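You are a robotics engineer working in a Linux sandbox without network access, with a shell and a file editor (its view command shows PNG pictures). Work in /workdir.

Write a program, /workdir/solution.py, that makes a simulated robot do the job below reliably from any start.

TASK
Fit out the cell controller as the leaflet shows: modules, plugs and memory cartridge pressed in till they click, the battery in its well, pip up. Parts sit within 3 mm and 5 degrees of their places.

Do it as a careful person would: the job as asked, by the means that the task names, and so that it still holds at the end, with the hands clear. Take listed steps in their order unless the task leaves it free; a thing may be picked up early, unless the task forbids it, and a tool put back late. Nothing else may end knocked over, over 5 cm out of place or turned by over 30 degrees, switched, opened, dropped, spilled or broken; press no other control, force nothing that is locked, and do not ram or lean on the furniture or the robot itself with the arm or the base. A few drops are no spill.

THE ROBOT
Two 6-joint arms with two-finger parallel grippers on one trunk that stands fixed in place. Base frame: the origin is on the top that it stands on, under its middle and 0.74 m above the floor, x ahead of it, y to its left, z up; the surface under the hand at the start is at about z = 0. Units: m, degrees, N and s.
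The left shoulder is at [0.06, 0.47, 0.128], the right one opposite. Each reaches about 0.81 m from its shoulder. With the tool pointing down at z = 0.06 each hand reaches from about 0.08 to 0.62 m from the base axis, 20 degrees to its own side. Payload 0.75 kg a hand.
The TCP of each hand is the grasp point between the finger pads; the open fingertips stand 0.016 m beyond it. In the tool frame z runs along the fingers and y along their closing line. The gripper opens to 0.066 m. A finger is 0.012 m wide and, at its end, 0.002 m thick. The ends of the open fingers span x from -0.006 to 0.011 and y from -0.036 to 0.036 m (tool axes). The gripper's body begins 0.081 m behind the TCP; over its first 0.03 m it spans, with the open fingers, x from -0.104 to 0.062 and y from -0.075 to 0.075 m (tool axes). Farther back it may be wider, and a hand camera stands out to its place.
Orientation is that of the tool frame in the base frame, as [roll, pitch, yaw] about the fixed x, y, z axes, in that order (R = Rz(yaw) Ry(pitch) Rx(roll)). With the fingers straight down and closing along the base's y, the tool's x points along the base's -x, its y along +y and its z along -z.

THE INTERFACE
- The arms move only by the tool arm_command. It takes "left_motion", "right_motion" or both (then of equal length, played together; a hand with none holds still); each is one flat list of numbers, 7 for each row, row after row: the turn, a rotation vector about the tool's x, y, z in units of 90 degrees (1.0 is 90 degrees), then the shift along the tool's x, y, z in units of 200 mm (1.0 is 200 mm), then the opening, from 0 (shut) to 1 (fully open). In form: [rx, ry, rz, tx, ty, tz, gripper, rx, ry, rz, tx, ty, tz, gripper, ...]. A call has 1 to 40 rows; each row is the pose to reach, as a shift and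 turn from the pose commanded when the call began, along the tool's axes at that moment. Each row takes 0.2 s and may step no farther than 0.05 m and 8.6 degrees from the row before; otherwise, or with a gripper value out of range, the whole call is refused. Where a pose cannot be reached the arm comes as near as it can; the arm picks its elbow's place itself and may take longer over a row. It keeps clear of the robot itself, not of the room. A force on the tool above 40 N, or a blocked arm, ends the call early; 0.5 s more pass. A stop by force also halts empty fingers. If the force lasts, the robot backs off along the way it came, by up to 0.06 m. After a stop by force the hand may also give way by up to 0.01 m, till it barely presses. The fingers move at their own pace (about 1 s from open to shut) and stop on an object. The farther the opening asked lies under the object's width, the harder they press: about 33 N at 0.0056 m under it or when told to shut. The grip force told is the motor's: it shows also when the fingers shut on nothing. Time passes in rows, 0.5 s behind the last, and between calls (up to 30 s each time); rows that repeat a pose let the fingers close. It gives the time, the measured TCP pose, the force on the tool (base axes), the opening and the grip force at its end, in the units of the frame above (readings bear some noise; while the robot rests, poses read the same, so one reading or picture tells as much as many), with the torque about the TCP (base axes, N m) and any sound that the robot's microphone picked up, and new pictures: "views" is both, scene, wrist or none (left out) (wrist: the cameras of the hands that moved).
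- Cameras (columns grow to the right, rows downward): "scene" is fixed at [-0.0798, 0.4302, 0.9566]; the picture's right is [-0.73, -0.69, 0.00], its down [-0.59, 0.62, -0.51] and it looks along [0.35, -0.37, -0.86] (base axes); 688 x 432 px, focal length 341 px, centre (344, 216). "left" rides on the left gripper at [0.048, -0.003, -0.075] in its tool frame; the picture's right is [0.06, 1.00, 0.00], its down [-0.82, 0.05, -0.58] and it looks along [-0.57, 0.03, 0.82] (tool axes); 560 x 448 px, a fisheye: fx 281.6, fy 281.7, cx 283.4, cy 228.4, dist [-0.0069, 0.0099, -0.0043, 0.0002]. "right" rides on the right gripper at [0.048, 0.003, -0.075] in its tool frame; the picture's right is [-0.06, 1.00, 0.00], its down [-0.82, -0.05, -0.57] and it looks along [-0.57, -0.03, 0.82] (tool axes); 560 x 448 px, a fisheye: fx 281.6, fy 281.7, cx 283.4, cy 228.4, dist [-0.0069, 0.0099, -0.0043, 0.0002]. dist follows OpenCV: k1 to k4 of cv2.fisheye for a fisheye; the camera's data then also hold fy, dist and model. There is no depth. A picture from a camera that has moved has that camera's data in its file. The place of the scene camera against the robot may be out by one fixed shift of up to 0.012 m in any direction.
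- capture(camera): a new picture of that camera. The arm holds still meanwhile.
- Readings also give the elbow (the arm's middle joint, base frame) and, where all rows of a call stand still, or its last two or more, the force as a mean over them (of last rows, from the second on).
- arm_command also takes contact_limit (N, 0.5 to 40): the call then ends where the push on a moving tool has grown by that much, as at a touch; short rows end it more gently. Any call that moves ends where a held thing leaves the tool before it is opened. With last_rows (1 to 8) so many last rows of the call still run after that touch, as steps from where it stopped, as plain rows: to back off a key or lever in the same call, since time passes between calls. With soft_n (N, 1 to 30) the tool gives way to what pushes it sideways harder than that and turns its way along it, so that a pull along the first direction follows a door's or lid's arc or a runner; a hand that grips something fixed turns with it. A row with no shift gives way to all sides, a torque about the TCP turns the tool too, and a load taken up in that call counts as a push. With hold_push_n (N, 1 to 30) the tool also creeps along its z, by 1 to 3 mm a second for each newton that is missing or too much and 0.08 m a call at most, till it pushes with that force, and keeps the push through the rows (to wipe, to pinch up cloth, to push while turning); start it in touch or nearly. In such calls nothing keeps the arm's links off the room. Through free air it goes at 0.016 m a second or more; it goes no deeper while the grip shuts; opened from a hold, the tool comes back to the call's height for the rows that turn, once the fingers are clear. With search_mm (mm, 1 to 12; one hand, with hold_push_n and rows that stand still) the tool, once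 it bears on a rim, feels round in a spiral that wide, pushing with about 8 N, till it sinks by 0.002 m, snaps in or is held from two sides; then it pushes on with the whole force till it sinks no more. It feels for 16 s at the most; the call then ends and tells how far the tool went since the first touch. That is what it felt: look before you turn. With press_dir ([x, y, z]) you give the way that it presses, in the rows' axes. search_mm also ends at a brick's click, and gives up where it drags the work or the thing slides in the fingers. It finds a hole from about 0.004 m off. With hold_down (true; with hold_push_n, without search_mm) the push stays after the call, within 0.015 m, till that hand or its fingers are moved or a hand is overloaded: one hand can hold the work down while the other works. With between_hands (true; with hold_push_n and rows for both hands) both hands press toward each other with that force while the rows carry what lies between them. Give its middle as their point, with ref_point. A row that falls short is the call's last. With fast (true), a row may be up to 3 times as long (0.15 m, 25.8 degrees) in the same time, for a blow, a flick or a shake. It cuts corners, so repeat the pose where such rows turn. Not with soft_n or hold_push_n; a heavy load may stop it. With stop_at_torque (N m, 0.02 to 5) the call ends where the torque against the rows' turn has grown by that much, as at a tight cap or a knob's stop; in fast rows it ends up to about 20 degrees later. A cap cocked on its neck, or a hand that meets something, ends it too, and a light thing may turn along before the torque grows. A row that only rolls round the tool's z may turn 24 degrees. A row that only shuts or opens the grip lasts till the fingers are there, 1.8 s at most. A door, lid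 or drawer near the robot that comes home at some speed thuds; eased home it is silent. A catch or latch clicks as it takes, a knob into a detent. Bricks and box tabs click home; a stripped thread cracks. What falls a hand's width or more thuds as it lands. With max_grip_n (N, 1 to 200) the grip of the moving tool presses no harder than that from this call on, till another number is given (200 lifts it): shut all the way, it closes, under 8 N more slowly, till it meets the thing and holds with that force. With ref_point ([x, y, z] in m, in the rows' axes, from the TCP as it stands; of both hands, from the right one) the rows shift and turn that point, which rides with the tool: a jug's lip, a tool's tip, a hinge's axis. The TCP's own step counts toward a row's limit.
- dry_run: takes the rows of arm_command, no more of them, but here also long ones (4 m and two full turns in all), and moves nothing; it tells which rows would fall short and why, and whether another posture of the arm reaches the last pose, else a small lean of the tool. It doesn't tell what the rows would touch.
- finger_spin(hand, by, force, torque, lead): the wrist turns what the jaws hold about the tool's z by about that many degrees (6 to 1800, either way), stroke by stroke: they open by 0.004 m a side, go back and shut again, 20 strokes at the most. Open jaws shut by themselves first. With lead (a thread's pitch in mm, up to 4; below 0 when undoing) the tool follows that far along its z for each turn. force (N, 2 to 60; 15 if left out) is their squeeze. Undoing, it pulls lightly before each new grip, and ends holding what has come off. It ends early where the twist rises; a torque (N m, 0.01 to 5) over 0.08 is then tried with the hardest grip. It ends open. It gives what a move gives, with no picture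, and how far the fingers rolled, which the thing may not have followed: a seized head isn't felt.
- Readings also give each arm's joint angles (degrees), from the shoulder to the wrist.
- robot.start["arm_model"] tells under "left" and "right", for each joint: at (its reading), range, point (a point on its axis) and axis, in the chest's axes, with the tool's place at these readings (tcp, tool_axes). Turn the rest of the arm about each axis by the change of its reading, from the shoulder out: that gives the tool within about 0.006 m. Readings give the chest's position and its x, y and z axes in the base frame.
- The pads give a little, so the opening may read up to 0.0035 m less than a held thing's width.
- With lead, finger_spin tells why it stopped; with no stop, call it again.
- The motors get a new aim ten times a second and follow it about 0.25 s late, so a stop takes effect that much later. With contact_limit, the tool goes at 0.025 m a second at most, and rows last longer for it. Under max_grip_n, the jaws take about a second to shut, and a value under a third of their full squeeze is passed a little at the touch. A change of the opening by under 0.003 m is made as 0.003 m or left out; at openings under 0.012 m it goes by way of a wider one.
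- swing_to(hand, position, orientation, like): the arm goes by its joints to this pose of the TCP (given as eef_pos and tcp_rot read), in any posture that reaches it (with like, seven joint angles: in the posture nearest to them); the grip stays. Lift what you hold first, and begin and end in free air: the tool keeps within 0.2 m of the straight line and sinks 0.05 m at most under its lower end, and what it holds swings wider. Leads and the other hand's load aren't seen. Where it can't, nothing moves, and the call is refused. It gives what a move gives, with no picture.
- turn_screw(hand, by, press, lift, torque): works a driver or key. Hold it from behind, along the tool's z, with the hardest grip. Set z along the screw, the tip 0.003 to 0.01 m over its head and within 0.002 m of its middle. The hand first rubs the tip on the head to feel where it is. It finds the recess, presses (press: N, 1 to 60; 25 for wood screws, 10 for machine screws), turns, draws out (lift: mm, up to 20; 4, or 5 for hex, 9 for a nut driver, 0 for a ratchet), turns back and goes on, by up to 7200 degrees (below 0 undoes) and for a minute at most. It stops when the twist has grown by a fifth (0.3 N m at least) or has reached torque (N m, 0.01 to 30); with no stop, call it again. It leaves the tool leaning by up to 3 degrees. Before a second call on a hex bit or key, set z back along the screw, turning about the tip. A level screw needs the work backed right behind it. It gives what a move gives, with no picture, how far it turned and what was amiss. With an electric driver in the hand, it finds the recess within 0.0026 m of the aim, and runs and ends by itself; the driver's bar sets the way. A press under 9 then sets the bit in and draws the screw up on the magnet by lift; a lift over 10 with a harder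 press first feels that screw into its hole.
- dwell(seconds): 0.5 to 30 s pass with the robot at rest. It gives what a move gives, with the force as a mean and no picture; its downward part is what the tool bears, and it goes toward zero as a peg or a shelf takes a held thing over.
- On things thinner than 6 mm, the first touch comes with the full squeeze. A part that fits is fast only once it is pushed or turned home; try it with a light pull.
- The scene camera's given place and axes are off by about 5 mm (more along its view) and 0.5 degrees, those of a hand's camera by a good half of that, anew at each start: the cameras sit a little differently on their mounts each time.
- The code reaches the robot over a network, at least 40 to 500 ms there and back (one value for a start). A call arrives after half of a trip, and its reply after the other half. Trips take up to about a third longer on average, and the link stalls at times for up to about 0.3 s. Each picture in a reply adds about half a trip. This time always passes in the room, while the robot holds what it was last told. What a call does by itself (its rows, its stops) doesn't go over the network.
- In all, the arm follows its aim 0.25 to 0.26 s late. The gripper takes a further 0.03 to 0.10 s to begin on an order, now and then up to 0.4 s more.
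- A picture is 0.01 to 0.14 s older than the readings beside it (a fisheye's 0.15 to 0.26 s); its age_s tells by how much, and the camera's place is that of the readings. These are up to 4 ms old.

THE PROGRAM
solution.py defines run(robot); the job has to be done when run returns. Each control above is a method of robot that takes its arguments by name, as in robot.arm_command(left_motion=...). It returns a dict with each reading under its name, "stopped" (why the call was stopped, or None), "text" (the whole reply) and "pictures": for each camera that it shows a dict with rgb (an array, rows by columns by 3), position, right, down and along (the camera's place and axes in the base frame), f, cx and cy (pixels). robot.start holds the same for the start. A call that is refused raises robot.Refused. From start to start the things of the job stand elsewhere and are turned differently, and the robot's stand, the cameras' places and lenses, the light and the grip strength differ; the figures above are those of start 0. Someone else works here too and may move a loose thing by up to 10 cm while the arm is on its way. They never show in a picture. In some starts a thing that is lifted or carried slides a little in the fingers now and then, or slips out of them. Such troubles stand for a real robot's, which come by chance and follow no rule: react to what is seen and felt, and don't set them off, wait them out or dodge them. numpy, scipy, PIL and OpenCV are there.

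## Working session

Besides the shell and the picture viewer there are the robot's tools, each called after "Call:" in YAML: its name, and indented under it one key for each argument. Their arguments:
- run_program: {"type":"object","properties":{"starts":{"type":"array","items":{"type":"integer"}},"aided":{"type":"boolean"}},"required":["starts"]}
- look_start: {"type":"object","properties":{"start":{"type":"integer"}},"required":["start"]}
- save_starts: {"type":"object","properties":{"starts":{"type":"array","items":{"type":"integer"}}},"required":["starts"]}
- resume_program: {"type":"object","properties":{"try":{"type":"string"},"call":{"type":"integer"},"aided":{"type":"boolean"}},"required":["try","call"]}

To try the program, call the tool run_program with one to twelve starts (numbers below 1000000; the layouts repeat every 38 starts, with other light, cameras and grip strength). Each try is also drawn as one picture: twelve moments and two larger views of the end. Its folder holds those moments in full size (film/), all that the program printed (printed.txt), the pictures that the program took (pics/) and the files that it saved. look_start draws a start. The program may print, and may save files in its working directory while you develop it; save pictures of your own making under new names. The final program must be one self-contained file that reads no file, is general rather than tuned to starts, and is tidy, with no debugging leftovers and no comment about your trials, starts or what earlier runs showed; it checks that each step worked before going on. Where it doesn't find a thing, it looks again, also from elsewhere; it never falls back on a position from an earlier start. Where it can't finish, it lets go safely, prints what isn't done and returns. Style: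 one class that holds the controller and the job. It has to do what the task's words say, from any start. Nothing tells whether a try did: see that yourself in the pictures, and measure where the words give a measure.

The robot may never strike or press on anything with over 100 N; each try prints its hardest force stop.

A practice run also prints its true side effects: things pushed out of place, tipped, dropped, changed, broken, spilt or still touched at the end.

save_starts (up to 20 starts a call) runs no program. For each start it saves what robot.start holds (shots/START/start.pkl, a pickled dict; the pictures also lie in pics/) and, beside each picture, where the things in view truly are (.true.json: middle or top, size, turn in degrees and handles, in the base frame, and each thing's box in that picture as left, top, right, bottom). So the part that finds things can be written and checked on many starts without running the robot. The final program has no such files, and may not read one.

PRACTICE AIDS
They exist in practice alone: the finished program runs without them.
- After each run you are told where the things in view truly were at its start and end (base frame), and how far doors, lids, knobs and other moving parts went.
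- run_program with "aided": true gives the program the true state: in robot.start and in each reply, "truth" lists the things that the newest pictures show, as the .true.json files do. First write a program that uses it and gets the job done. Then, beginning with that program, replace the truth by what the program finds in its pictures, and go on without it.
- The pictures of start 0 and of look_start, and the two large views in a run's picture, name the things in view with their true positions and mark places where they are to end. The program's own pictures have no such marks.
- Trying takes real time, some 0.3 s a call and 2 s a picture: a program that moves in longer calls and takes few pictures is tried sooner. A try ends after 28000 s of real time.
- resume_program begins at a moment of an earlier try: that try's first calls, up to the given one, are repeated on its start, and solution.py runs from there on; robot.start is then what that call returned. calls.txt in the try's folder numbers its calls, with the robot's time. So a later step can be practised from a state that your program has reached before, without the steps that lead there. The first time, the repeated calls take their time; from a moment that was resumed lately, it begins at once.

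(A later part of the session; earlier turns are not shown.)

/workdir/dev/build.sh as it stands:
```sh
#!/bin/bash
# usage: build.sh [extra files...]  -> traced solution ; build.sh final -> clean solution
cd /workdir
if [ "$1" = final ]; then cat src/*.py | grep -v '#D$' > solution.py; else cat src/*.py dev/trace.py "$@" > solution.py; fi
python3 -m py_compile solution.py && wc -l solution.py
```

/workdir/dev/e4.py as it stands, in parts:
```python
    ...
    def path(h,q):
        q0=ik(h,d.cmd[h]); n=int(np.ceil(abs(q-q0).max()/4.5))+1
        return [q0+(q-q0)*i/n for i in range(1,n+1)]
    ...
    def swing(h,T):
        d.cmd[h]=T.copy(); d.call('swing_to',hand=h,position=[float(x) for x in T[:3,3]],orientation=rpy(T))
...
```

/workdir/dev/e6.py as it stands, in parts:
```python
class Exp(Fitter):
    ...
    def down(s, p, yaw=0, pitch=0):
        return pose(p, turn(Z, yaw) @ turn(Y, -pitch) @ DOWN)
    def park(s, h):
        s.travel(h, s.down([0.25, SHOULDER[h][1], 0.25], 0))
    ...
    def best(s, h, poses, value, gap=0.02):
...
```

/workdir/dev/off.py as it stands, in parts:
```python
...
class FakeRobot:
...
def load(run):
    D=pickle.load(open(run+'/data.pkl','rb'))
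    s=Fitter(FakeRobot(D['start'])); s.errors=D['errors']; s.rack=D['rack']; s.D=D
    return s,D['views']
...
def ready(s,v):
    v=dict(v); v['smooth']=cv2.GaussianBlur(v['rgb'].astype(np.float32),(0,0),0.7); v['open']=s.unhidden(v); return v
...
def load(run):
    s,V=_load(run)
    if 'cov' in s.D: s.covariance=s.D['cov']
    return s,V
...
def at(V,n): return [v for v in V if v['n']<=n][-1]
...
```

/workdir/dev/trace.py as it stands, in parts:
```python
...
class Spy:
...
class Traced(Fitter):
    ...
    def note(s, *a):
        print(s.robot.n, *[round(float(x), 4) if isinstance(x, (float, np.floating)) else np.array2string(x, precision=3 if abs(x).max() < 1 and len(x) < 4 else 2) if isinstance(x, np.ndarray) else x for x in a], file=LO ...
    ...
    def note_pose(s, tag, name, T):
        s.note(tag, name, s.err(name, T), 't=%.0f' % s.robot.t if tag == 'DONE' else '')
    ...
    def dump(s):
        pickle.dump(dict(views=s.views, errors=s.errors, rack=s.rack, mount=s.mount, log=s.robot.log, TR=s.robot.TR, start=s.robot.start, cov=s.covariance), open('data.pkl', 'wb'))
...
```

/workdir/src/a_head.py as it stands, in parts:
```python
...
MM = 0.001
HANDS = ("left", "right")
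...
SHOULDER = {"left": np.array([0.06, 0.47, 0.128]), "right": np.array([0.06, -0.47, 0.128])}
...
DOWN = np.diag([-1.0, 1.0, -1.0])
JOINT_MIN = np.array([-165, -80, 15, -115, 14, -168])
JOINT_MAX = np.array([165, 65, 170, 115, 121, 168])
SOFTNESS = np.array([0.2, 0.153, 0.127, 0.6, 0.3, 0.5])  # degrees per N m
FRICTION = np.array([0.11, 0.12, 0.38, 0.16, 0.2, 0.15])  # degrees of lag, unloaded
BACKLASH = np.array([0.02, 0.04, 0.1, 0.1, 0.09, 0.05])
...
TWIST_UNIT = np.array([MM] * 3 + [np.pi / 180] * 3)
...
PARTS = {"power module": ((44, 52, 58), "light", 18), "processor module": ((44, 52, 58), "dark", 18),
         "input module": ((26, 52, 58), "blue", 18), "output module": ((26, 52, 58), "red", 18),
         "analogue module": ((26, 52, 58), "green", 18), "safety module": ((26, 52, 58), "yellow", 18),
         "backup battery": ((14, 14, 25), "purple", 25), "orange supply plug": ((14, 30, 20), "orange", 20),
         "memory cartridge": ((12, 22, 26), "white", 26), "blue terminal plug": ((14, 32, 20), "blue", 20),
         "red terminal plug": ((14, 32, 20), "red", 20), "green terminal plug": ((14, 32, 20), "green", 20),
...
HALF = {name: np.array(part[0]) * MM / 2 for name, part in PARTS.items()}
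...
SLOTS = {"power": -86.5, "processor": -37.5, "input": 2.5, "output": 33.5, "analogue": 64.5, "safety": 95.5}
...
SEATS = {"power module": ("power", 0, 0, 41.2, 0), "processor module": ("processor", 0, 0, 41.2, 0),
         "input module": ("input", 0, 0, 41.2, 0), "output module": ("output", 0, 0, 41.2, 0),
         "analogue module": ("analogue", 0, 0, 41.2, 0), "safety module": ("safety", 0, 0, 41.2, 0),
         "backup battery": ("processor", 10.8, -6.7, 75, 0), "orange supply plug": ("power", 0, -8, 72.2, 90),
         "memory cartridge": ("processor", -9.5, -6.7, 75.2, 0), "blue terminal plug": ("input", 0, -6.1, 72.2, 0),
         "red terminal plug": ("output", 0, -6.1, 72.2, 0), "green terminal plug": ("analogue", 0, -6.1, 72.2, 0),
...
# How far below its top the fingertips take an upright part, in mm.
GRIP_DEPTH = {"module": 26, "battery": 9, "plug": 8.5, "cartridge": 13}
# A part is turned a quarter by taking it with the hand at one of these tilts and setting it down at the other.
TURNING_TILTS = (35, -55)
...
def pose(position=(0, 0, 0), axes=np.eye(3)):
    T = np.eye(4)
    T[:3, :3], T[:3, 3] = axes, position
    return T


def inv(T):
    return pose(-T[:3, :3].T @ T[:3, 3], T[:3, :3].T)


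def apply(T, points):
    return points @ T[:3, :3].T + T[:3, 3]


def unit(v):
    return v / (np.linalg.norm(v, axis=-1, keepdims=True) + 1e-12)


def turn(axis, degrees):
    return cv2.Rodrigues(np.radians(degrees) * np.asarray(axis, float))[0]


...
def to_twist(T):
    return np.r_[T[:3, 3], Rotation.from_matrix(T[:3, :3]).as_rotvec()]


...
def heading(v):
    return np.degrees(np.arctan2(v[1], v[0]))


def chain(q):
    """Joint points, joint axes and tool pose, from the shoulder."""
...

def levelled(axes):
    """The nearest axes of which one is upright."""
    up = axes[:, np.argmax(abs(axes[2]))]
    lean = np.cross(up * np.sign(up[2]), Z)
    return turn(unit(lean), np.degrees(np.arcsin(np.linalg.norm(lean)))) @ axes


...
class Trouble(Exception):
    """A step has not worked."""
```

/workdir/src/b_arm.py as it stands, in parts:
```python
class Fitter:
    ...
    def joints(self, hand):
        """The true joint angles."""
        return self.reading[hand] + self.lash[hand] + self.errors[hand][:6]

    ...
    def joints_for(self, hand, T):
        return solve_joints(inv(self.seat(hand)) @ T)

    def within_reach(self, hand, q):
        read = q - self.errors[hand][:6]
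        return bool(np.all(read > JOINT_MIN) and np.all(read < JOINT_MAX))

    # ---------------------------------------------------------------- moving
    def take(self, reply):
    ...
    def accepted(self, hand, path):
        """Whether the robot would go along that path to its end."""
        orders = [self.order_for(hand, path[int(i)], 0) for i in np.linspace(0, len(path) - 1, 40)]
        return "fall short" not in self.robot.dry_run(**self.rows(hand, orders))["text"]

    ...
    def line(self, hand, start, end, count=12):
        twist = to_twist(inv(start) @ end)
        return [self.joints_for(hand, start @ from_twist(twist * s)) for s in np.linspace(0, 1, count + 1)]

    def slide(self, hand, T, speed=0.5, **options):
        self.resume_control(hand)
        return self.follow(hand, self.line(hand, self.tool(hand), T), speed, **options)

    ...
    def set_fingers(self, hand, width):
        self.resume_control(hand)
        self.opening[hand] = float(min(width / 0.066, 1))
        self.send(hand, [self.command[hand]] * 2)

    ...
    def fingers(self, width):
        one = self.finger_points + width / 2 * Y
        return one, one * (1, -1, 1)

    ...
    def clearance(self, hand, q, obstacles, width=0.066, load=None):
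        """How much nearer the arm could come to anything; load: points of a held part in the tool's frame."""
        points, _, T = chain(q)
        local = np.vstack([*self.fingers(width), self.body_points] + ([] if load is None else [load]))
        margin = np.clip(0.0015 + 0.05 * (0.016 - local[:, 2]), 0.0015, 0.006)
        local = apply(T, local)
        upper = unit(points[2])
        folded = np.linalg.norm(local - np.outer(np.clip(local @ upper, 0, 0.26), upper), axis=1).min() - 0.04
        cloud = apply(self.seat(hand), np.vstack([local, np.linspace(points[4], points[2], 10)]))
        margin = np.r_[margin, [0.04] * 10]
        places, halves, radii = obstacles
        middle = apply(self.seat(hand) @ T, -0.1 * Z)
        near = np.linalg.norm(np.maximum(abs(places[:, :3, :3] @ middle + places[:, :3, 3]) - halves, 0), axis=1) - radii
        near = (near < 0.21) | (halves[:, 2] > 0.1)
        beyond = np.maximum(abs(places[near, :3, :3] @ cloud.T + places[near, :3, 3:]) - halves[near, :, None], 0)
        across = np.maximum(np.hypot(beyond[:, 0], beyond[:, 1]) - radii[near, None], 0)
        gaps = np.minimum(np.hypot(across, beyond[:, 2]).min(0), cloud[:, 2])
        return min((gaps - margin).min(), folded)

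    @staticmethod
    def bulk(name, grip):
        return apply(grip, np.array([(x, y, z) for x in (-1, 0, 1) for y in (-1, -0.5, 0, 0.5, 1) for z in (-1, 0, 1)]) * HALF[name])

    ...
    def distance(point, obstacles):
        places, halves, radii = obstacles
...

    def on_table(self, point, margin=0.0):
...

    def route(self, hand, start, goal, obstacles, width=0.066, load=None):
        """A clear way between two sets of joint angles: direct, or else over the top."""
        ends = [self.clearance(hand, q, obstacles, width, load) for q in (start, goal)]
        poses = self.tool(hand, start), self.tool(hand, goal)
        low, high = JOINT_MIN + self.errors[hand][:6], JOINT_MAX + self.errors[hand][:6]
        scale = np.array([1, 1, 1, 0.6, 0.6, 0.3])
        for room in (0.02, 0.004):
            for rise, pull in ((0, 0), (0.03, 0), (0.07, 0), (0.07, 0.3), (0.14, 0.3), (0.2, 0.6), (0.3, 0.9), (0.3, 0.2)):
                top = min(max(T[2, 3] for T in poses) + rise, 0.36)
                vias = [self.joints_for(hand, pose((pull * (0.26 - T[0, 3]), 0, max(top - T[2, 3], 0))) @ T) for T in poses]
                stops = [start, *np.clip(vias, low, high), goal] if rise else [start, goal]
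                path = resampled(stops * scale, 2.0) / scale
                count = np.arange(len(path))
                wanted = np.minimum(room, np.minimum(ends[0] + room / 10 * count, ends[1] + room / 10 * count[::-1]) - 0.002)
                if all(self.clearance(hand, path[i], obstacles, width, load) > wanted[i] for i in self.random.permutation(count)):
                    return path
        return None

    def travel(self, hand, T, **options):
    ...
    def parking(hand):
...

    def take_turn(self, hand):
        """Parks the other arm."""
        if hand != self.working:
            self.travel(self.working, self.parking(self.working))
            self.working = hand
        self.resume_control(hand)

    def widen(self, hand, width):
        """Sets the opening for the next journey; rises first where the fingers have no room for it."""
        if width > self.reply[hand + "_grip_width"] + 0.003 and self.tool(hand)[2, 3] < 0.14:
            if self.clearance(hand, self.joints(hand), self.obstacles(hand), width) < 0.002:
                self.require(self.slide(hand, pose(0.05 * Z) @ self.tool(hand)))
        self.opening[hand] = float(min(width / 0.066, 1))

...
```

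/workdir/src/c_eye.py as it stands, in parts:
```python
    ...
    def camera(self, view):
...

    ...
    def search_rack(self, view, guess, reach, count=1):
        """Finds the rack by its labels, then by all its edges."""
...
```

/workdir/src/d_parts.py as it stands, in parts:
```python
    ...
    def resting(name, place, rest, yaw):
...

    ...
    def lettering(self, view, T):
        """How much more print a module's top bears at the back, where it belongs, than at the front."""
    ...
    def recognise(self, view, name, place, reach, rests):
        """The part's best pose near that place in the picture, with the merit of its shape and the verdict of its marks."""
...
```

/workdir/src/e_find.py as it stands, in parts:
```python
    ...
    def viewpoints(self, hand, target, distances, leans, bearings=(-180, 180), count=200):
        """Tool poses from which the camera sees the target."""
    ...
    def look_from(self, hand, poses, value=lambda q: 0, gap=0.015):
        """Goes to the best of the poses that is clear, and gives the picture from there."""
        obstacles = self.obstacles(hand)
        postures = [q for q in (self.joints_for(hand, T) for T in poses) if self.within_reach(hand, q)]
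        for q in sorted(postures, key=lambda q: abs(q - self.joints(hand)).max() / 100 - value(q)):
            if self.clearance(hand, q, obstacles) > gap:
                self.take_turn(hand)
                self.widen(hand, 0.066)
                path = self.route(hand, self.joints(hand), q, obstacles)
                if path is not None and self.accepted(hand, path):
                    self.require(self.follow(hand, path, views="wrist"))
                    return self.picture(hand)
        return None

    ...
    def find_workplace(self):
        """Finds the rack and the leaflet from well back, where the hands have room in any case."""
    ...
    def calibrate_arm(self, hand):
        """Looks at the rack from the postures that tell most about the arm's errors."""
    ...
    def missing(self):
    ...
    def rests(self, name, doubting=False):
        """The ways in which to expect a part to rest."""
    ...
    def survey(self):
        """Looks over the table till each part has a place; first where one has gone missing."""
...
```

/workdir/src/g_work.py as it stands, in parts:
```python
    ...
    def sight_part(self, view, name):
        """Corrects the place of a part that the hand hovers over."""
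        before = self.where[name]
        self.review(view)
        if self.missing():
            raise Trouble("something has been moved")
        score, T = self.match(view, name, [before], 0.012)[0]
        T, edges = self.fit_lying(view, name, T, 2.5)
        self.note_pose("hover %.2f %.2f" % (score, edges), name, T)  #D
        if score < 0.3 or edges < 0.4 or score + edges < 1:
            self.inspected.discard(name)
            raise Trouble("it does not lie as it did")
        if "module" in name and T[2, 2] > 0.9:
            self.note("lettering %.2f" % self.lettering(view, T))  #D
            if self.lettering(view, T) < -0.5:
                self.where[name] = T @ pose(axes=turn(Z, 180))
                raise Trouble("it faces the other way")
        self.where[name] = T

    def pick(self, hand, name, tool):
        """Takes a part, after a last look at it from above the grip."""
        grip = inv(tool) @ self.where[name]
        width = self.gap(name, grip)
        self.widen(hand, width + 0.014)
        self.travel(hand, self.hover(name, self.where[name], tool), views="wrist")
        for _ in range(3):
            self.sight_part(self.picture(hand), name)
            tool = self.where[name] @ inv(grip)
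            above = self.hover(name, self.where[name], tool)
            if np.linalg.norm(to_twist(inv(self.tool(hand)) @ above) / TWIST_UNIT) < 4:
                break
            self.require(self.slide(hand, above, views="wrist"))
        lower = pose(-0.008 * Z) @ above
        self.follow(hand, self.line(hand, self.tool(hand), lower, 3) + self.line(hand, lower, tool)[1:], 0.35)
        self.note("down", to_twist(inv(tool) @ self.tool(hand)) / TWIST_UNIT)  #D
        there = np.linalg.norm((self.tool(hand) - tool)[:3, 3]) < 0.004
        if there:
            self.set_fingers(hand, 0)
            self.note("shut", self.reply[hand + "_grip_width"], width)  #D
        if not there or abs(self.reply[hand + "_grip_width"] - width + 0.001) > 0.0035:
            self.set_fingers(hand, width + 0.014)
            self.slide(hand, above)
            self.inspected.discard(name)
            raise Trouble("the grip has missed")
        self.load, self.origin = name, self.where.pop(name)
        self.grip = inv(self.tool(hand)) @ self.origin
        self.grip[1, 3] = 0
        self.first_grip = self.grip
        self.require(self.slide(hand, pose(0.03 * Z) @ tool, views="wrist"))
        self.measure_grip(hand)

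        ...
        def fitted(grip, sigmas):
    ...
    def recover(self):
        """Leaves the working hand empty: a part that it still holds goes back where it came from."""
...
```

```bash
cd /workdir && cp -r src tmp/src_015 && python3 - <<'E'
import re
def sub(f,a,b,n=1):
    t=open(f).read(); assert t.count(a)>=1,(f,a); assert n==0 or t.count(a)==n,(f,a,t.count(a)); open(f,'w').write(t.replace(a,b))
sub('src/a_head.py','''JOINT_MAX = np.array([165, 65, 170, 115, 121, 168])
''','''JOINT_MAX = np.array([165, 65, 170, 115, 121, 168])
JOINT_COMFORT = np.array([10, 10, 28, 10, 10, 10])  # degrees from a limit at which a joint is at ease
''')
sub('src/a_head.py','"battery": 9,','"battery": 13,')
sub('src/b_arm.py','''    def within_reach(self, hand, q):
        read = q - self.errors[hand][:6]
        return bool(np.all(read > JOINT_MIN) and np.all(read < JOINT_MAX))
''','''    def slack(self, hand, q):
        """How far the joints are from their limits: nought at a limit, one or more at ease."""
        read = q - self.errors[hand][:6]
        return (np.minimum(read - JOINT_MIN, JOINT_MAX - read) / JOINT_COMFORT).min()
''')
sub('src/b_arm.py','''        """How much nearer the arm could come to anything; load: points of a held part in the tool's frame."""
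        points, _, T = chain(q)
        local = np.vstack([*self.fingers(width), self.body_points] + ([] if load is None else [load]))
        margin = np.clip(0.0015 + 0.05 * (0.016 - local[:, 2]), 0.0015, 0.006)
        local = apply(T, local)
        upper = unit(points[2])
        folded = np.linalg.norm(local - np.outer(np.clip(local @ upper, 0, 0.26), upper), axis=1).min() - 0.04
''','''        """How much nearer the arm could come to things, and to the table; load: points of a held part in the tool's frame."""
        points, _, T = chain(q)
        own, upper = apply(T, np.vstack([*self.fingers(0.066), self.body_points])), unit(points[2])
        to_arm = np.linalg.norm(own - np.outer(np.clip(own @ upper, 0, 0.26), upper), axis=1).min() - 0.04
        to_base = np.hypot(np.maximum(np.hypot(own[:, 0], own[:, 1]) - 0.103, 0), np.maximum(own[:, 2] + 0.05, 0)).min() - MM
        local = np.vstack([*self.fingers(width), self.body_points] + ([] if load is None else [load]))
        margin = np.clip(0.0015 + 0.05 * (0.016 - local[:, 2]), 0.0015, 0.006)
        local = apply(T, local)
''')
sub('src/b_arm.py','''        gaps = np.minimum(np.hypot(across, beyond[:, 2]).min(0), cloud[:, 2])
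        return min((gaps - margin).min(), folded)
''','''        return min((np.hypot(across, beyond[:, 2]) - margin).min(), to_arm, to_base), (cloud[:, 2] - margin).min()
''')
sub('src/b_arm.py','ends = [self.clearance(hand, q, obstacles, width, load) for','ends = [min(self.clearance(hand, q, obstacles, width, load)) for')
sub('src/b_arm.py','if all(self.clearance(hand, path[i], obstacles, width, load) > wanted[i]','if all(min(self.clearance(hand, path[i], obstacles, width, load)) > wanted[i]')
sub('src/b_arm.py','if self.clearance(hand, self.joints(hand), self.obstacles(hand), width) < 0.002:','if min(self.clearance(hand, self.joints(hand), self.obstacles(hand), width)) < 0.002:')
sub('src/b_arm.py','''            self.travel(self.working, self.parking(self.working))
            self.working = hand
''','''            self.park()
            self.working = hand
''')
sub('src/b_arm.py','''    def take_turn(self, hand):
''','''    def park(self):
        if np.linalg.norm(to_twist(inv(self.tool(self.working)) @ self.parking(self.working)) / TWIST_UNIT) > 12:
            self.travel(self.working, self.parking(self.working))

    def take_turn(self, hand):
''')
sub('src/e_find.py','if self.within_reach(hand, q)]','if self.slack(hand, q) > 0]')
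sub('src/e_find.py','if self.clearance(hand, q, obstacles) > gap:','if min(self.clearance(hand, q, obstacles)) > gap:')
sub('src/g_work.py','''                self.travel(self.working, self.parking(self.working))
''','''                self.park()
''')
E
cat > src/f_plan.py <<'E'

    # ---------------------------------------------------------------- choosing grips and places

    @staticmethod
    def seat_of(name):
        """Where a part belongs, in the rack's frame."""
        module, x, y, z, yaw = SEATS[name]
        return pose(np.array([SLOTS[module] + x, y, z]) * MM, turn(Z, yaw))

    @staticmethod
    def grip_at(name, T, across, tilt):
        """The tool pose that takes a part across that direction; with a positive tilt the camera side is up."""
        level = np.c_[np.cross(Z, across), across, -Z]
        axes = level @ turn(Y, tilt)
        depth = 0.008
        for face in (-Z, np.sign(tilt) * level[:, 0])[:1 + (tilt in TURNING_TILTS)]:
            extent = abs(face @ T[:3, :3]) @ HALF[name]
            depth = min(depth, (extent - 0.0032 - 0.0047 * abs(axes[:, 0] @ face)) / (axes[:, 2] @ face))
        if tilt == 0 and T[2, 2] > 0.9:
            depth = GRIP_DEPTH[name.split()[-1]] * MM - HALF[name][2]
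        return pose(T[:3, 3] + (depth - 0.016) * axes[:, 2] - 0.002 * axes[:, 0], axes)

    @staticmethod
    def gap(name, grip):
        """The width of the part between the fingers; grip: the part in the tool's frame."""
        return 2 * HALF[name][np.argmax(abs(grip[1, :3]))]

    @staticmethod
    def squared(name, grip):
        """The grip once the fingers have turned the part parallel to their pads, and centred it."""
        axis = np.argmax(abs(grip[1, :3]))
        if "battery" in name and axis < 2:
            across = unit(Y - grip[1, 2] * grip[:3, 2])
        else:
            across = grip[:3, axis] * np.sign(grip[1, axis])
        skew = np.cross(across, Y)
        return pose(Y * -(turned := pose(axes=turn(unit(skew), np.degrees(np.arcsin(np.linalg.norm(skew))))) @ grip)[1, 3]) @ turned

    def span(self, name, grip):
        """The opening with which to come down to a grip."""
        skew = np.linalg.norm(to_twist(grip @ inv(self.squared(name, grip)))[3:])
        return min(self.gap(name, grip) + 0.014 + 0.03 * skew, 0.066)

    @staticmethod
    def hover(name, T, tool):
        """The tool pose above a grip, with the fingertips clear of the part."""
        top = T[2, 3] + abs(T[2, :3]) @ HALF[name]
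        return pose((top + 0.018 - apply(tool, 0.016 * Z)[2]) * Z) @ tool

    def ease(self, hand, tool, obstacles, width, rise=0.04, room=0.014):
        """How well the hand can come down to that pose: over nought if it can, one if with room to spare."""
        postures = [self.joints_for(hand, pose(up * Z) @ tool) for up in (0, rise)]
        slack = min(self.slack(hand, q) for q in postures)
        if slack < 0:
            return -1
        beside, below = np.min([self.clearance(hand, q, obstacles, width) for q in postures], 0)
        return -1 if below < 0 else min(1, slack, beside / room)

    def grips(self, name, T, tilts, skews=(0,)):
        """Tool poses that take a part at T, each with its tilt."""
        if "battery" in name and abs(T[2, 2]) > 0.9:
            directions = [turn(Z, angle)[:, 0] for angle in range(0, 360, 30)]
        elif "battery" in name:
            directions = [sign * np.cross(Z, T[:3, 2]) for sign in (-1, 1)]
        else:
            directions = [sign * T[:3, axis] for axis in range(3) for sign in (-1, 1) if abs(T[2, axis]) < 0.5]
        return [(self.grip_at(name, T, turn(Z, skew) @ unit(across * (1, 1, 0)), tilt), tilt)
                for across in directions for tilt in tilts for skew in skews]

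    def plain_grips(self, name, T):
        """Grips for taking a part elsewhere: the tool pose, and the axes in which it is set down."""
        return [(tool, T[:3, :3]) for tool, _ in self.grips(name, T, (0, 20, -20, -40))]

    def odd_grips(self, name, T):
        """Grips for a part in a corner: askew, far tilted, or near one end."""
        skew, found = 10 if "module" in name else 22, []
        for tool, _ in self.grips(name, T, (0, 20, 40, -20, -40, -52), (0, skew, -skew)):
            along = unit(np.cross(Z, tool[:3, 1]))
            spare = max(HALF[name][np.argmax(abs(along @ T[:3, :3]))] - 0.009, 0)
            found += [(pose(shift * along) @ tool, T[:3, :3]) for shift in {-spare, 0, spare}]
        return found

    def turning_grips(self, name, T):
        """Grips with which a part can be set down a quarter turn nearer to upright."""
        turned = [(tool, turn(tool[:3, 1], -90 * np.sign(tilt)) @ T[:3, :3]) for tool, tilt in self.grips(name, T, TURNING_TILTS)]
        return [(tool, axes) for tool, axes in turned if axes[2, 2] > T[2, 2] + 0.5]

    def open_grips(self, name, T, grips):
        """Those of the grips that a hand can take, the easiest first: ease, hand, tool pose and axes."""
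        found = []
        for hand in HANDS:
            obstacles = self.obstacles(hand, (name,))
            for tool, axes in grips:
                found.append((self.ease(hand, tool, obstacles, self.span(name, inv(tool) @ T)), hand, tool, axes))
        return sorted((grip for grip in found if grip[0] > 0), key=lambda grip: 0.2 * grip[2][2, 2] - grip[0])

    def fitting_grips(self, name, T):
        """The ways in which a part at T can be taken and fitted: ease, hand, tool pose and the pose at its seat."""
        seat, round_part = self.rack @ self.seat_of(name), "battery" in name
        grips = [(tool, None) for tool, _ in self.grips(name, T, (0,)) if round_part or abs(tool[:3, 1] @ T[:3, 1]) > 0.9]
        for ease, hand, tool, _ in self.open_grips(name, T, grips if T[2, 2] > 0.9 else []):
            grip = inv(tool) @ T
            goals = [pose(seat[:3, 3], turn(Z, angle) @ seat[:3, :3] @ DOWN @ grip[:3, :3]) for angle in (0, 180)]
            for goal in goals if round_part else [seat]:
                obstacles, width = self.obstacles(hand, (name,)), self.gap(name, grip) + 0.006
                reach = self.ease(hand, pose(0.002 * Z) @ goal @ inv(grip), obstacles, width, 0.08, 1e-6)
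                if reach > 0:
                    yield min(ease, 0.3 + 0.7 * reach), hand, tool, goal

    def moves_left(self, name, T):
        """A rough count of the moves that a part at T needs before it can be fitted."""
        away = np.linalg.norm((self.rack @ self.seat_of(name) - T)[:2, 3])
        grips = self.fitting_grips(name, T) if T[2, 2] > 0.9 else self.open_grips(name, T, self.turning_grips(name, T))
        ease = max((grip[0] for grip in grips), default=0)
        return 2 * (1 - T[2, 2]) + (1 - ease if ease > 0.25 else 1.5) + away

    def places(self, name, hand, grip, axes):
        """The best poses on the table for setting down a part held by that grip, turned about z from axes; with their costs."""
        obstacles, near = self.obstacles(hand, (name,)), self.rack @ self.seat_of(name)
        radius, found = np.linalg.norm((abs(axes) @ HALF[name])[:2]) + 0.015, []
        for spot in near[:3, 3] + self.random.normal(size=(1500, 3)) * (0.14, 0.2, 0):
            T = pose((*spot[:2], abs(axes[2]) @ HALF[name]), turn(Z, self.random.uniform(0, 360)) @ axes)
            if self.on_table(T[:3, 3], 0.1) and self.distance(T[:3, 3], obstacles) > radius:
                ease = self.ease(hand, T @ inv(grip), obstacles, self.span(name, grip))
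                if ease > 0.3:
                    found.append((0.5 * (1 - ease) + self.moves_left(name, T), T))
                    if len(found) == 60:
                        break
        return sorted(found, key=lambda place: place[0])[:4]

    def moves(self, name, grips, count):
        """Ways to set a part down elsewhere with the easiest of those grips, the best first: hand, tool pose and goal."""
        T, found = self.where[name], []
        grips = self.open_grips(name, T, grips)
        for hand in HANDS:
            for ease, _, tool, axes in [grip for grip in grips if grip[1] == hand][:count]:
                for cost, goal in self.places(name, hand, self.squared(name, inv(tool) @ T), axes):
                    way = 0.3 * np.linalg.norm((goal - T)[:2, 3]) + 0.1 * (hand != self.working)
                    found.append((cost + way + 0.5 * (1 - ease) + 0.3 * tool[2, 2], hand, tool, goal))
        return [move[1:] for move in sorted(found, key=lambda move: move[0])]

    def first_feasible(self, name, moves):
        """The first move for which the hand has a way to the grip, and on to the goal, that the robot accepts."""
        T, ways = self.where[name], {}
        for hand, tool, goal in moves:
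            obstacles, above = self.obstacles(hand, (name,)), self.hover(name, T, tool)
            key, end = (hand, tool.tobytes()), goal @ inv(self.squared(name, inv(tool) @ T))
            if ways.get(key, []) is None:
                continue
            self.take_turn(hand)
            there = self.route(hand, self.joints(hand), self.joints_for(hand, above), obstacles)
            if key not in ways:
                ways[key] = there if there is not None and self.accepted(hand, [*there, *self.line(hand, above, tool)]) else None
            if ways[key] is not None and there is not None:
                over = pose(0.07 * Z) @ end
                onward = self.route(hand, there[-1], self.joints_for(hand, over), obstacles)
                if onward is not None and self.accepted(hand, [*there[::3], *onward, *self.line(hand, over, end)]):
                    return hand, tool, goal
        return None

    def plan(self, name):
        """The hand, grip and goal that bring a part into its seat, or nearer to being fitted; and whether it is the seat."""
        T = self.where[name]
        move = self.first_feasible(name, [grip[1:] for grip in sorted(self.fitting_grips(name, T), key=lambda grip: -grip[0])])
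        if move:
            return *move, True
        for grips, count in ((self.turning_grips, 2), (self.plain_grips, 2), (self.odd_grips, 8)):
            move = self.first_feasible(name, self.moves(name, grips(name, T), count))
            if move:
                return *move, False
        raise Trouble("no grip is free")
E
cat > dev/sim.py <<'E'
# kinematic rehearsal of the planner on the true layouts
exec(open('dev/off.py').read())
def truth(n):
    T={}
    for j in glob.glob('shots/%d/**/*.true.json'%n,recursive=True):
        for t in json.load(open(j))['things']: T[t['name']]=t
    return T
if __name__=='__main__':
    for n in (0,1): print({k:(t['centre'],t['yaw'],t['tilt']) for k,t in truth(n).items()}); d=json.load(open(glob.glob('shots/%d/**/*scene.true.json'%n,recursive=True)[0])); print({k:v for k,v in d.items() if k!='things'})
    for r in ('015_start1','015_start5','015_start8','015_start35'):
        s,V=load('runs/'+r); v=at(V,54); t=truth(int(r[9:]))
        print(r, s.rack[:2,3], heading(s.rack[:3,0]), v['leaflet'][:2,3], heading(v['leaflet'][:3,0]), t['leaflet']['centre'], t['leaflet']['yaw'])
        print([ (round(heading(T[:3,1])), t[k]['yaw']) for k,T in v['where'].items()])
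E
python3 dev/sim.py; python3 --version; ls shots/5/pics
```

```text
{'backup battery': ([0.47, 0.346, 0.013], 126.0, 0), 'power module': ([0.181, 0.007, 0.022], -87.0, 90), 'processor module': ([0.365, 0.306, 0.022], -152.0, 90), 'input module': ([0.076, 0.302, 0.013], -165.0, 90), 'output module': ([0.178, -0.238, 0.013], -92.0, 90), 'analogue module': ([0.196, -0.329, 0.013], 157.0, 90), 'safety module': ([0.431, -0.408, 0.013], -116.0, 90), 'blue terminal plug': ([0.389, -0.287, 0.007], 132.0, 90), 'red terminal plug': ([0.312, -0.299, 0.007], 101.0, 90), 'green terminal plug': ([0.329, -0.358, 0.007], 161.0, 90), 'yellow terminal plug': ([0.54, -0.245, 0.007], 106.0, 90), 'orange supply plug': ([0.242, 0.211, 0.007], 87.0, 90), 'memory cartridge': ([0.304, 0.217, 0.006], 34.0, 90), 'leaflet': ([0.556, 0.091, 0.133], -86.0, 0)}
{'time_s': 0.0}
{'backup battery': ([0.118, 0.17, 0.013], -84.0, 0), 'power module': ([0.35, 0.156, 0.022], -74.0, 90), 'processor module': ([0.43, 0.332, 0.022], -140.0, 90), 'input module': ([0.284, 0.252, 0.013], 108.0, 90), 'output module': ([0.287, -0.261, 0.013], 150.0, 90), 'analogue module': ([0.407, -0.375, 0.013], 20.0, 90), 'safety module': ([0.401, -0.189, 0.013], 74.0, 90), 'blue terminal plug': ([0.393, -0.273, 0.007], 173.0, 90), 'red terminal plug': ([0.253, 0.133, 0.007], 151.0, 90), 'green terminal plug': ([0.124, -0.351, 0.007], -166.0, 90), 'yellow terminal plug': ([0.329, -0.464, 0.007], -9.0, 90), 'orange supply plug': ([0.358, 0.282, 0.007], 57.0, 90), 'memory cartridge': ([0.183, 0.244, 0.006], 109.0, 90), 'leaflet': ([0.569, -0.033, 0.133], -92.0, 0)}
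{'time_s': 0.0}
015_start1 [ 0.294 -0.075] -91.04527437924511 [ 0.575 -0.034] -92.14675928170291 [0.569, -0.033, 0.133] -92.0
[(61, 151.0), (90, -84.0), (-164, 109.0), (-160, -74.0), (-99, 173.0), (-129, 150.0), (101, 20.0), (154, 74.0), (78, -9.0), (104, -166.0), (19, 108.0), (-123, 57.0), (-63, -140.0)]
015_start5 [0.143 0.031] -89.75306346188445 [0.443 0.077] -88.58765069262921 [0.457, 0.083, 0.133] -88.0
[(87, -5.0), (59, -23.0), (-17, -106.0), (78, -102.0), (165, 76.0), (-27, -109.0), (-147, 122.0)]
015_start8 [0.247 0.03 ] -89.80218551650704 [0.549 0.014] -98.61494714804822 [0.556, 0.035, 0.133] -97.0
[(37, -45.0), (71, -18.0), (-115, 163.0), (101, 12.0), (148, 58.0), (1, -80.0), (6, -82.0), (29, -152.0), (-79, -156.0), (90, -172.0), (-79, 102.0), (81, 154.0), (100, 26.0)]
015_start35 [ 0.148 -0.019] -89.59712156456321 [ 0.405 -0.016] -94.49033814960787 [0.408, -0.01, 0.133] -92.0
[(-100, 170.0), (-133, 145.0), (28, -64.0), (-72, 36.0), (170, 88.0), (90, 177.0), (-69, 112.0), (165, 5.0)]
Python 3.13.15
000_left.json
000_left.png
000_left.true.json
000_right.json
000_right.png
000_right.true.json
000_scene.json
000_scene.png
000_scene.true.json
```

```bash
cd /workdir && cat > dev/racks.py <<'E'
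__name__='x'
exec(open('dev/sim.py').read())
R={}
for n in range(38):
    st=pickle.load(open('shots/%d/start.pkl'%n,'rb')); best=(0,None)
    for h in HANDS:
        s=Fitter(FakeRobot(st)); v=dict(st['pictures'][h],hand=h,reading=s.reading[h],width=0.066); v=ready(s,v)
        cam=s.camera(v); T,_,sc=s.search_rack(v,inv(cam)@pose((0.24,0,0),turn(Z,-90)),0.16,3)
        if sc>best[0]: best=(sc,cam@T)
    t=truth(n)['leaflet']
    R[n]=(best[0],None if best[1] is None else best[1][:2,3]); print(n,round(best[0],2),R[n][1],t['centre'][:2],end=' | ')
pickle.dump(R,open('tmp/racks.pkl','wb'))
E
python3 dev/racks.py
```

```text
0 0.7 [0.301 0.021] [0.556, 0.091] | 1 0.81 [ 0.29  -0.054] [0.569, -0.033] | 2 0.79 [ 0.268 -0.068] [0.617, -0.064] | 3 0.8 [ 0.261 -0.058] [0.554, 0.01] | 4 0.76 [0.289 0.037] [0.605, -0.036] | 5 0 None [0.457, 0.083] | 6 0.28 [0.427 0.08 ] [0.457, 0.169] | 7 0.75 [0.298 0.047] [0.612, 0.053] | 8 0 None [0.556, 0.035] | 9 0.76 [0.306 0.028] [0.614, 0.043] | 10 0.74 [0.303 0.061] [0.61, 0.072] | 11 0.74 [ 0.302 -0.078] [0.611, -0.131] | 12 0.79 [0.237 0.054] [0.548, 0.052] | 13 0.72 [0.318 0.037] [0.596, -0.086] | 14 0.73 [0.292 0.044] [0.569, 0.008] | 15 0.72 [ 0.307 -0.062] [0.616, -0.113] | 16 0.69 [ 0.243 -0.024] [0.553, -0.022] | Traceback (most recent call last):
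  File "/workdir/dev/racks.py", line 10, in <module>
    t=truth(n)['leaflet']
      ~~~~~~~~^^^^^^^^^^^
KeyError: 'leaflet'
```

```bash
cd /workdir && sed -i "s/t=truth(n)\['leaflet'\]/t=truth(n).get('leaflet',dict(centre=[0,0]))/" dev/racks.py && python3 dev/racks.py | cut -c700-; python3 - <<'E'
__name__='x'
exec(open('/workdir/dev/sim.py').read())
for n in (17,25): print(n,set(PARTS)-set(truth(n)), 'leaflet' in truth(n))
E
```

```text
.62, 0.036] | 19 0.72 [0.299 0.039] [0.603, 0.104] | 20 0.7 [ 0.3   -0.072] [0.605, -0.013] | 21 0.8 [ 0.24  -0.011] [0.568, 0.022] | 22 0 None [0.514, -0.087] | 23 0.7 [0.303 0.031] [0.61, 0.118] | 24 0.25 [0.426 0.061] [0.484, 0.181] | 25 0.74 [ 0.3  -0.07] [0.593, -0.016] | 26 0.76 [0.282 0.018] [0.62, -0.004] | 27 0.8 [ 0.288 -0.081] [0.618, -0.034] | 28 0.74 [ 0.241 -0.014] [0.562, -0.031] | 29 0.76 [0.272 0.02 ] [0.604, 0.066] | 30 0.76 [0.295 0.025] [0.616, 0.031] | 31 0.7 [0.284 0.031] [0.599, 0.103] | 32 0.73 [ 0.262 -0.035] [0.555, -0.096] | 33 0 None [0.547, 0.037] | 34 0.75 [0.291 0.028] [0.611, 0.089] | 35 0.34 [ 0.348 -0.166] [0.408, -0.01] | 36 0.71 [ 0.285 -0.071] [0.598, 0.057] | 37 0.77 [0.278 0.016] [0.6, 0.127] | 
17 set() False
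25 {'blue terminal plug'} True
```

```bash
cd /workdir && cat > dev/sim2.py <<'E'
__name__='x'
exec(open('dev/sim.py').read())
R=pickle.load(open('tmp/racks.pkl','rb'))
def world(n,s):
    t=truth(n); L=t.get('leaflet') or dict(centre=[R[n][1][0]+0.3,R[n][1][1]],yaw=-90)
    p=R[n][1]-(0,0.01) if R[n][0]>0.5 else {5:(0.143,0.031),8:(0.247,0.03),35:(0.148,-0.019)}.get(n,(L['centre'][0]-0.31,np.clip(L['centre'][1],-0.05,0.05)))
    s.rack=pose((*p,0),turn(Z,-90)); s.leaflet=pose((*L['centre'][:2],0),turn(Z,L['yaw']))
    for k in PARTS:
        if k not in t: s.where[k]=s.rack@s.seat_of(k); s.fitted.append(k); continue
        s.where[k]=s.resting(k,np.array(t[k]['centre']),'upright' if 'battery' in k else 'side',t[k]['yaw']-180)
class Sim(Fitter):
    def take_turn(s,h):
        if h!=s.working: s.put(s.working,s.parking(s.working)); s.working=h
    def put(s,h,T): s.reading[h]=s.joints_for(h,T)
    def accepted(s,h,path):
        s.dry+=1
        local=np.vstack([*s.fingers(0.066),s.body_points])
        for q in path:
            L=apply(chain(q)[2],local)
            if ((np.hypot(L[:,0],L[:,1])<0.113)&(L[:,2]+0.128<0.088)).any(): return False
        return True
def rehearse(n):
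    s=Sim(FakeRobot(pickle.load(open('shots/%d/start.pkl'%n,'rb')))); s.dry=0; world(n,s)
    for h in HANDS: s.put(h,s.parking(h))
    rng=np.random.default_rng(n); out=[]; t0=time.process_time(); total=0
    for name in PARTS:
        if name in s.fitted: continue
        w=''
        for k in range(8):
            try: h,tool,goal,fit=s.plan(name)
            except Trouble as e: w+='!FAIL(%.3f %.3f)'%tuple(s.where[name][:2,3]); break
            T=s.where[name]; g=inv(tool)@T; odd=s.span(name,g)>s.gap(name,g)+0.015 or abs(np.cross(Z,tool[:3,1])@(T[:3,3]-apply(tool,0.01*Z)))>0.0125
            c='f' if fit else 't' if goal[2,2]>T[2,2]+.5 else 'o' if odd else 'm'
            w+=c.upper() if h=='left' else c; total+=1
            s.put(h,pose(0.05*Z)@goal@inv(g))
            if fit: break
            s.where[name]=pose(goal[:3,3]+rng.normal(size=3)*(0.002,0.002,0),turn(Z,rng.normal()*1.5)@goal[:3,:3])
        s.where[name]=s.rack@s.seat_of(name); s.fitted.append(name); out.append(w)
    print(n,total,'dry',s.dry,'%.0fs'%(time.process_time()-t0),' '.join(out),flush=True)
for n in map(int,sys.argv[1:]): rehearse(n)
E
export OMP_NUM_THREADS=1 OPENBLAS_NUM_THREADS=1; (timeout 550 python3 dev/sim2.py 1 35 & timeout 550 python3 dev/sim2.py 5 8; wait)
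```

```text
1 28 dry 58 35s TF Tf Tf tf tf mtf F TF MTF tf Tf otf tf
5 33 dry 68 45s MTF MTF TF mtf mtf mtf F MTF MTF mtf tf tf tf
35 32 dry 64 32s MTF MTF TF MTF mtf mtf F MTF TF mtf tf tf tf
8 28 dry 56 30s TF TF MTF tF tf tf F TF MTF TF mTF tf tf
```

```bash
cd /workdir && export OMP_NUM_THREADS=1 OPENBLAS_NUM_THREADS=1; (nohup python3 dev/sim2.py 12 16 15 21 4 3 24 30 36 18 32 22 33 0 2 6 7 9 10 11 13 14 17 19 20 23 25 26 27 28 29 31 34 37 > tmp/sim.txt 2>&1 &); cut -c1-200 runs/015_start35/log.txt | head -90
```

```text
6 rack 0.71 False
7 rack 0.73 [-0.98  2.12  0.62  0.39  0.01 -0.12]
7 leaflet [  0.41  -0.02 -94.49] 1.2364 0.5246 0.1154
9 rack 0.68 [-2.3  -6.03 -2.65 -0.87  0.44  0.61]
11 rack 0.69 [ 0.21 -0.66  1.5   0.02 -0.05  0.19]
13 rack 0.70 [-1.73 -1.29 -0.48 -0.19 -0.07 -0.  ]
15 rack 0.67 [-1.   -0.06  0.55 -0.03  0.03  0.09]
17 rack 0.68 [-0.72  0.34 -0.06 -0.05  0.11  0.03]
19 rack 0.68 [ 1.6   0.07 -0.31 -0.3  -0.34 -0.17]
21 rack 0.65 [ 3.22  3.82  0.91  0.65 -0.54 -0.49]
23 rack 0.70 [-5.08  1.62  0.52  0.34  1.18  0.1 ]
26 rack 0.00 0
28 rack 0.66 [ 3.73 -6.47 -4.55  0.16  0.85  1.67]
32 rack 0.68 [-2.92  2.92 -0.42  0.7  -0.05 -0.01]
35 rack 0.67 [ 0.   -0.95 -1.42 -0.27  0.27 -0.22]
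37 rack 0.67 [-0.06 -0.98 -0.77  0.22  0.14 -0.17]
39 rack 0.72 [ 2.08  4.29  2.27  0.91 -0.29 -0.45]
41 rack 0.68 [ 0.63 -3.12 -3.18 -0.7  -0.07 -0.07]
43 rack 0.69 [-1.18  1.39  1.05  0.48  0.12  0.19]
45 rack 0.69 [ 1.45  0.77  0.7   0.25 -0.19 -0.16]
47 spot blue terminal plug err [4.9 1.6 0. ] tilt 90/90 
47 spot output module err [3.7 2.1 0. ] tilt 90/90 
47 spot red terminal plug err [5.2 3.2 0. ] tilt 90/90 
47 spot green terminal plug err [-34.2 122.    0. ] tilt 90/90 
47 spot safety module err [7.1 0.5 0. ] tilt 90/90 
47 spot yellow terminal plug err [6.9 1.3 0. ] tilt 90/90 
52 spot orange supply plug err [2.2 0.9 0. ] tilt 90/90 
52 spot memory cartridge err [146.7 -82.9   0. ] tilt 90/90 
54 spot input module err [2.2 0.4 0. ] tilt 90/90 
58 spot backup battery err [ 2.6 -0.4 -0.5] tilt 0/0 
62 spot processor module err [3.2 1.  0. ] tilt 90/90 
71 lost memory cartridge [0.239 0.126 0.006]
71 spot power module err [4.7 1.  0. ] tilt 90/90 
76 spot memory cartridge err [243.5 -15.8   0. ] tilt 90/90 
78 lost green terminal plug [ 0.17  -0.245  0.007]
78 lost safety module [ 0.002 -0.167  0.013]
78 lost orange supply plug [0.169 0.3   0.007]
78 lost memory cartridge [0.336 0.193 0.006]
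78 lost blue terminal plug [ 0.233 -0.163  0.007]
78 lost backup battery [0.138 0.154 0.013]
78 lost red terminal plug [ 0.371 -0.279  0.007]
78 lost processor module [-0.012  0.123  0.022]
78 lost output module [ 0.25  -0.065  0.013]
78 lost input module [0.068 0.283 0.013]
78 lost yellow terminal plug [ 0.05  -0.254  0.007]
78 lost power module [0.256 0.107 0.022]
80 spot input module err [ 2.1 -1.4  0. ] tilt 90/90 
80 spot safety module err [6.2 2.6 0. ] tilt 90/90 
80 spot yellow terminal plug err [6.3 3.  0. ] tilt 90/90 
80 spot power module err [-258.1   12.2    7. ] tilt 0/90 
80 spot memory cartridge err [2.3 0.1 0. ] tilt 90/90 
87 spot blue terminal plug err [5.8 1.  0. ] tilt 90/90 
87 spot red terminal plug err [6.6 2.  0. ] tilt 90/90 
87 spot green terminal plug err [7.2 1.4 0. ] tilt 90/90 
91 spot output module err [4.5 1.1 0. ] tilt 90/90 
91 spot analogue module err [6.7 0.5 0. ] tilt 90/90 
96 spot orange supply plug err [-6.7  2.6  3. ] tilt 180/90 
102 spot backup battery err [ 2.8  0.4 -0.5] tilt 0/0 
111 TROUBLE power module not found: processor module
144 lost safety module [ 0.001 -0.165  0.013]
144 lost memory cartridge [0.094 0.209 0.006]
144 lost green terminal plug [ 0.211 -0.366  0.007]
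144 lost orange supply plug [0.16  0.302 0.01 ]
144 lost blue terminal plug [ 0.234 -0.164  0.007]
144 lost analogue module [ 0.197 -0.251  0.013]
144 lost backup battery [0.138 0.154 0.013]
144 lost red terminal plug [ 0.373 -0.28   0.007]
144 lost output module [ 0.25  -0.066  0.013]
144 lost input module [0.068 0.282 0.013]
144 lost yellow terminal plug [ 0.049 -0.252  0.007]
144 lost power module [-0.007  0.118  0.029]
146 spot orange supply plug err [3.7 2.1 0. ] tilt 90/90 
146 spot memory cartridge err [-2.1 78.4  0. ] tilt 90/90 
148 lost memory cartridge [0.09  0.287 0.006]
148 spot input module err [3.1 0.2 0. ] tilt 90/90 
148 spot memory cartridge err [3.  1.3 0. ] tilt 90/90 
148 spot power module err [-248.8   26.1    7. ] tilt 180/90 
155 spot blue terminal plug err [5.  1.5 0. ] tilt 90/90 
155 spot green terminal plug err [5.1 1.4 3. ] tilt 180/90 
155 spot analogue module err [5.7 1.2 0. ] tilt 90/90 
155 spot yellow terminal plug err [ 8.4 -0.6  3. ] tilt 180/90 
155 spot safety module err [ 6.8 -0.3  0. ] tilt 90/90 
161 spot red terminal plug err [-111.1  194.4    0. ] tilt 90/90 
165 spot backup battery err [ 1.6  1.9 -0.5] tilt 0/0 
165 lost red terminal plug [ 0.255 -0.088  0.007]
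165 spot processor module err [ 264.1 -182.5    4. ] tilt 90/90 
176 TROUBLE power module not found: output module, red terminal plug
181 spot red terminal plug err [4.9 2.7 0. ] tilt 90/90 
209 lost orange supply plug [0.171 0.301 0.007]
209 lost memory cartridge [0.095 0.21  0.006]
```

```bash
cd /workdir && cat > dev/ed.py <<'E'
def sub(f,a,b,n=1):
    f='/workdir/src/'+f if '/' not in f else f
    t=open(f).read(); assert t.count(a)>=1,(f,a); assert n==0 or t.count(a)==n,(f,a,t.count(a)); open(f,'w').write(t.replace(a,b))
def between(f,a,b,new):
    f='/workdir/src/'+f if '/' not in f else f
    t=open(f).read(); assert t.count(a)==1,(f,a); i=t.index(a); j=t.index(b,i+1) if b else len(t); open(f,'w').write(t[:i]+new+t[j:])
E
python3 - <<'E'
exec(open('/workdir/dev/ed.py').read())
sub('f_plan.py','''        skew = np.cross(across, Y)
        return pose(Y * -(turned := pose(axes=turn(unit(skew), np.degrees(np.arcsin(np.linalg.norm(skew))))) @ grip)[1, 3]) @ turned
''','''        turned = pose(axes=swing(across, Y)) @ grip
        return pose(-turned[1, 3] * Y) @ turned
''')
sub('a_head.py','''def levelled(axes):
    """The nearest axes of which one is upright."""
    up = axes[:, np.argmax(abs(axes[2]))]
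    lean = np.cross(up * np.sign(up[2]), Z)
    return turn(unit(lean), np.degrees(np.arcsin(np.linalg.norm(lean)))) @ axes
''','''def swing(start, end):
    """The shortest turn from one direction to another."""
    axis = np.cross(start, end)
    return turn(unit(axis), np.degrees(np.arctan2(np.linalg.norm(axis), start @ end)))


def levelled(axes):
    """The nearest axes of which one is upright."""
    up = axes[:, np.argmax(abs(axes[2]))]
    return swing(up * np.sign(up[2]), Z) @ axes
''')
sub('g_work.py','''        width = self.gap(name, grip)
        self.widen(hand, width + 0.014)
''','''        width, span = self.gap(name, grip), self.span(name, grip)
        self.widen(hand, span)
''')
sub('g_work.py','''            self.set_fingers(hand, width + 0.014)
''','''            self.set_fingers(hand, span)
''')
sub('g_work.py','''        self.load, self.origin = name, self.where.pop(name)
        self.grip = inv(self.tool(hand)) @ self.origin
        self.grip[1, 3] = 0
        self.first_grip = self.grip
''','''        self.load, self.origin = name, self.where.pop(name)
        self.first_grip = self.grip = self.squared(name, inv(self.tool(hand)) @ self.origin)
''')
sub('g_work.py','if score < 0.3 or edges < 0.4 or score + edges < 1:','if edges < 0.45 or score + edges < 0.8:')
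sub('g_work.py','if self.lettering(view, T) < -0.5:','if name in self.tumbled and self.lettering(view, T) < -0.5:')
E
cat > dev/v1run.py <<'E'

def truth_where(s, names):
    for k in names:
        t = s.robot.TR.get(k)
        if t is None: continue
        h = t['foot_top_z'][1] - t['foot_top_z'][0]
        rest = 'upright' if t['tilt'] < 45 else 'head' if t['tilt'] > 135 else 'side' if abs(h - 2 * HALF[k][0]) < 0.003 else 'edge'
        s.where[k] = s.resting(k, np.array(t['centre']), rest, t['yaw'] - 180)
def collect(s):
    s.find_workplace()
    for hand in sorted(HANDS, key=lambda h: h != s.working): s.calibrate_arm(hand)
    count = [0]
    def spot(view, doubting):
        count[0] += 1
        if count[0] == 14: raise Trouble('enough')
    s.spot = spot
    try: s.survey()
    except Trouble: pass
    truth_where(s, PARTS); s.note('missing', s.missing())
    rng = np.random.default_rng(int(abs(s.robot.start['right_force'][0]) * 10 + s.robot.start['pictures']['left']['rgb'].sum()))
    mods = [k for k in PARTS if 'module' in k]; plugs = [k for k in PARTS if 'plug' in k]
    near = [k for k in s.where if min(np.hypot(*(s.where[k][:3, 3] - SHOULDER[h])[:2]) for h in HANDS) < 0.165 or np.hypot(*s.where[k][:2, 3]) < 0.125]
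    for name in list(dict.fromkeys(near + [rng.choice(mods[:2]), rng.choice(mods[2:]), rng.choice(plugs), 'memory cartridge', 'backup battery']))[:6]:
        name = str(name)
        try:
            if name not in s.where: continue
            T = s.where[name]
            hands = sorted(HANDS, key=lambda h: np.linalg.norm(T[:3, 3] - SHOULDER[h]))
            view = next(filter(None, (s.look_from(h, s.viewpoints(h, T[:3, 3], (0.15, 0.21), (20, 40))) for h in hands)), None)
            if view is not None:
                seen, merit, verdict = s.recognise(view, name, T[:3, 3], 0.02, s.rests(name)); s.note_pose('look %.2f %.1f' % (merit, verdict), name, seen)
                if merit > 1.1: s.where[name] = pose(seen[:3, 3], T[:3, :3] if abs(seen[:3, 1] @ T[:3, 1]) < 0.97 or seen[:3, 1] @ T[:3, 1] < 0 else seen[:3, :3])
            T = s.where[name]; n0 = s.robot.n
            move = s.first_feasible(name, s.moves(name, s.plain_grips(name, T), 2)); odd = move is None
            move = move or s.first_feasible(name, s.moves(name, s.odd_grips(name, T), 8))
            s.note('MOVE', name, T[:2, 3], 'odd' if odd else 'plain', move is not None, 'calls', s.robot.n - n0)
            if move is None: continue
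            hand, tool, goal = move
            s.pick(hand, name, tool)
            drop = pose((0.035 + 0.04 * rng.random()) * Z) @ goal @ inv(s.grip)
            for k in range(30):
                D = drop @ pose(axes=turn(Y, rng.uniform(-60, 45)) @ turn(X, rng.uniform(-45, 45)))
                q = s.joints_for(hand, D)
                if s.slack(hand, q) > 0.3 and min(s.clearance(hand, q, s.obstacles(hand), 0.066, s.bulk(name, s.grip))) > 0.012: break
            else: D = drop
            s.travel(hand, D); s.set_fingers(hand, 0.066); s.load = None; s.tumbled.add(name); s.where[name] = goal
            s.take(s.robot.dwell(seconds=1.5))
            s.slide(hand, pose(0.05 * Z) @ s.tool(hand)); del s.where[name]
            place = goal[:3, 3]
            for dist, leans in (((0.22, 0.32), (0, 35)), ((0.15, 0.21), (20, 45)), ((0.15, 0.21), (20, 45))):
                b = rng.uniform(-180, 180)
                s.look_from(hand, s.viewpoints(hand, place, dist, leans, (b - 70, b + 70))); place = np.array(s.robot.TR[name]['centre'])
                s.views[-1]['tag'] = 'drop ' + name
                if dist[0] > 0.2: truth_where(s, [name])
            s.note('dropped', name, np.round(place - goal[:3, 3], 3), s.robot.TR[name]['tilt'], s.robot.TR[name]['foot_top_z'])
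        except Trouble as e:
            s.note('TROUBLE', name, e)
            try: s.recover()
            except Trouble: pass
            truth_where(s, [name])
def run(robot):
    s = Traced(Spy(robot))
    try: collect(s)
    except Exception: s.note(traceback.format_exc()); print('exception')
    finally: s.note('END t=%.0f cpu=%.0f' % (s.robot.t, time.process_time())); s.dump()
E
dev/build.sh dev/v1run.py; cat tmp/sim.txt; df -h /workdir | tail -1; du -sh runs
```

```text
1651 solution.py
/dev/vda        252G  3.9G   78G   5% /
2.3G	runs
```

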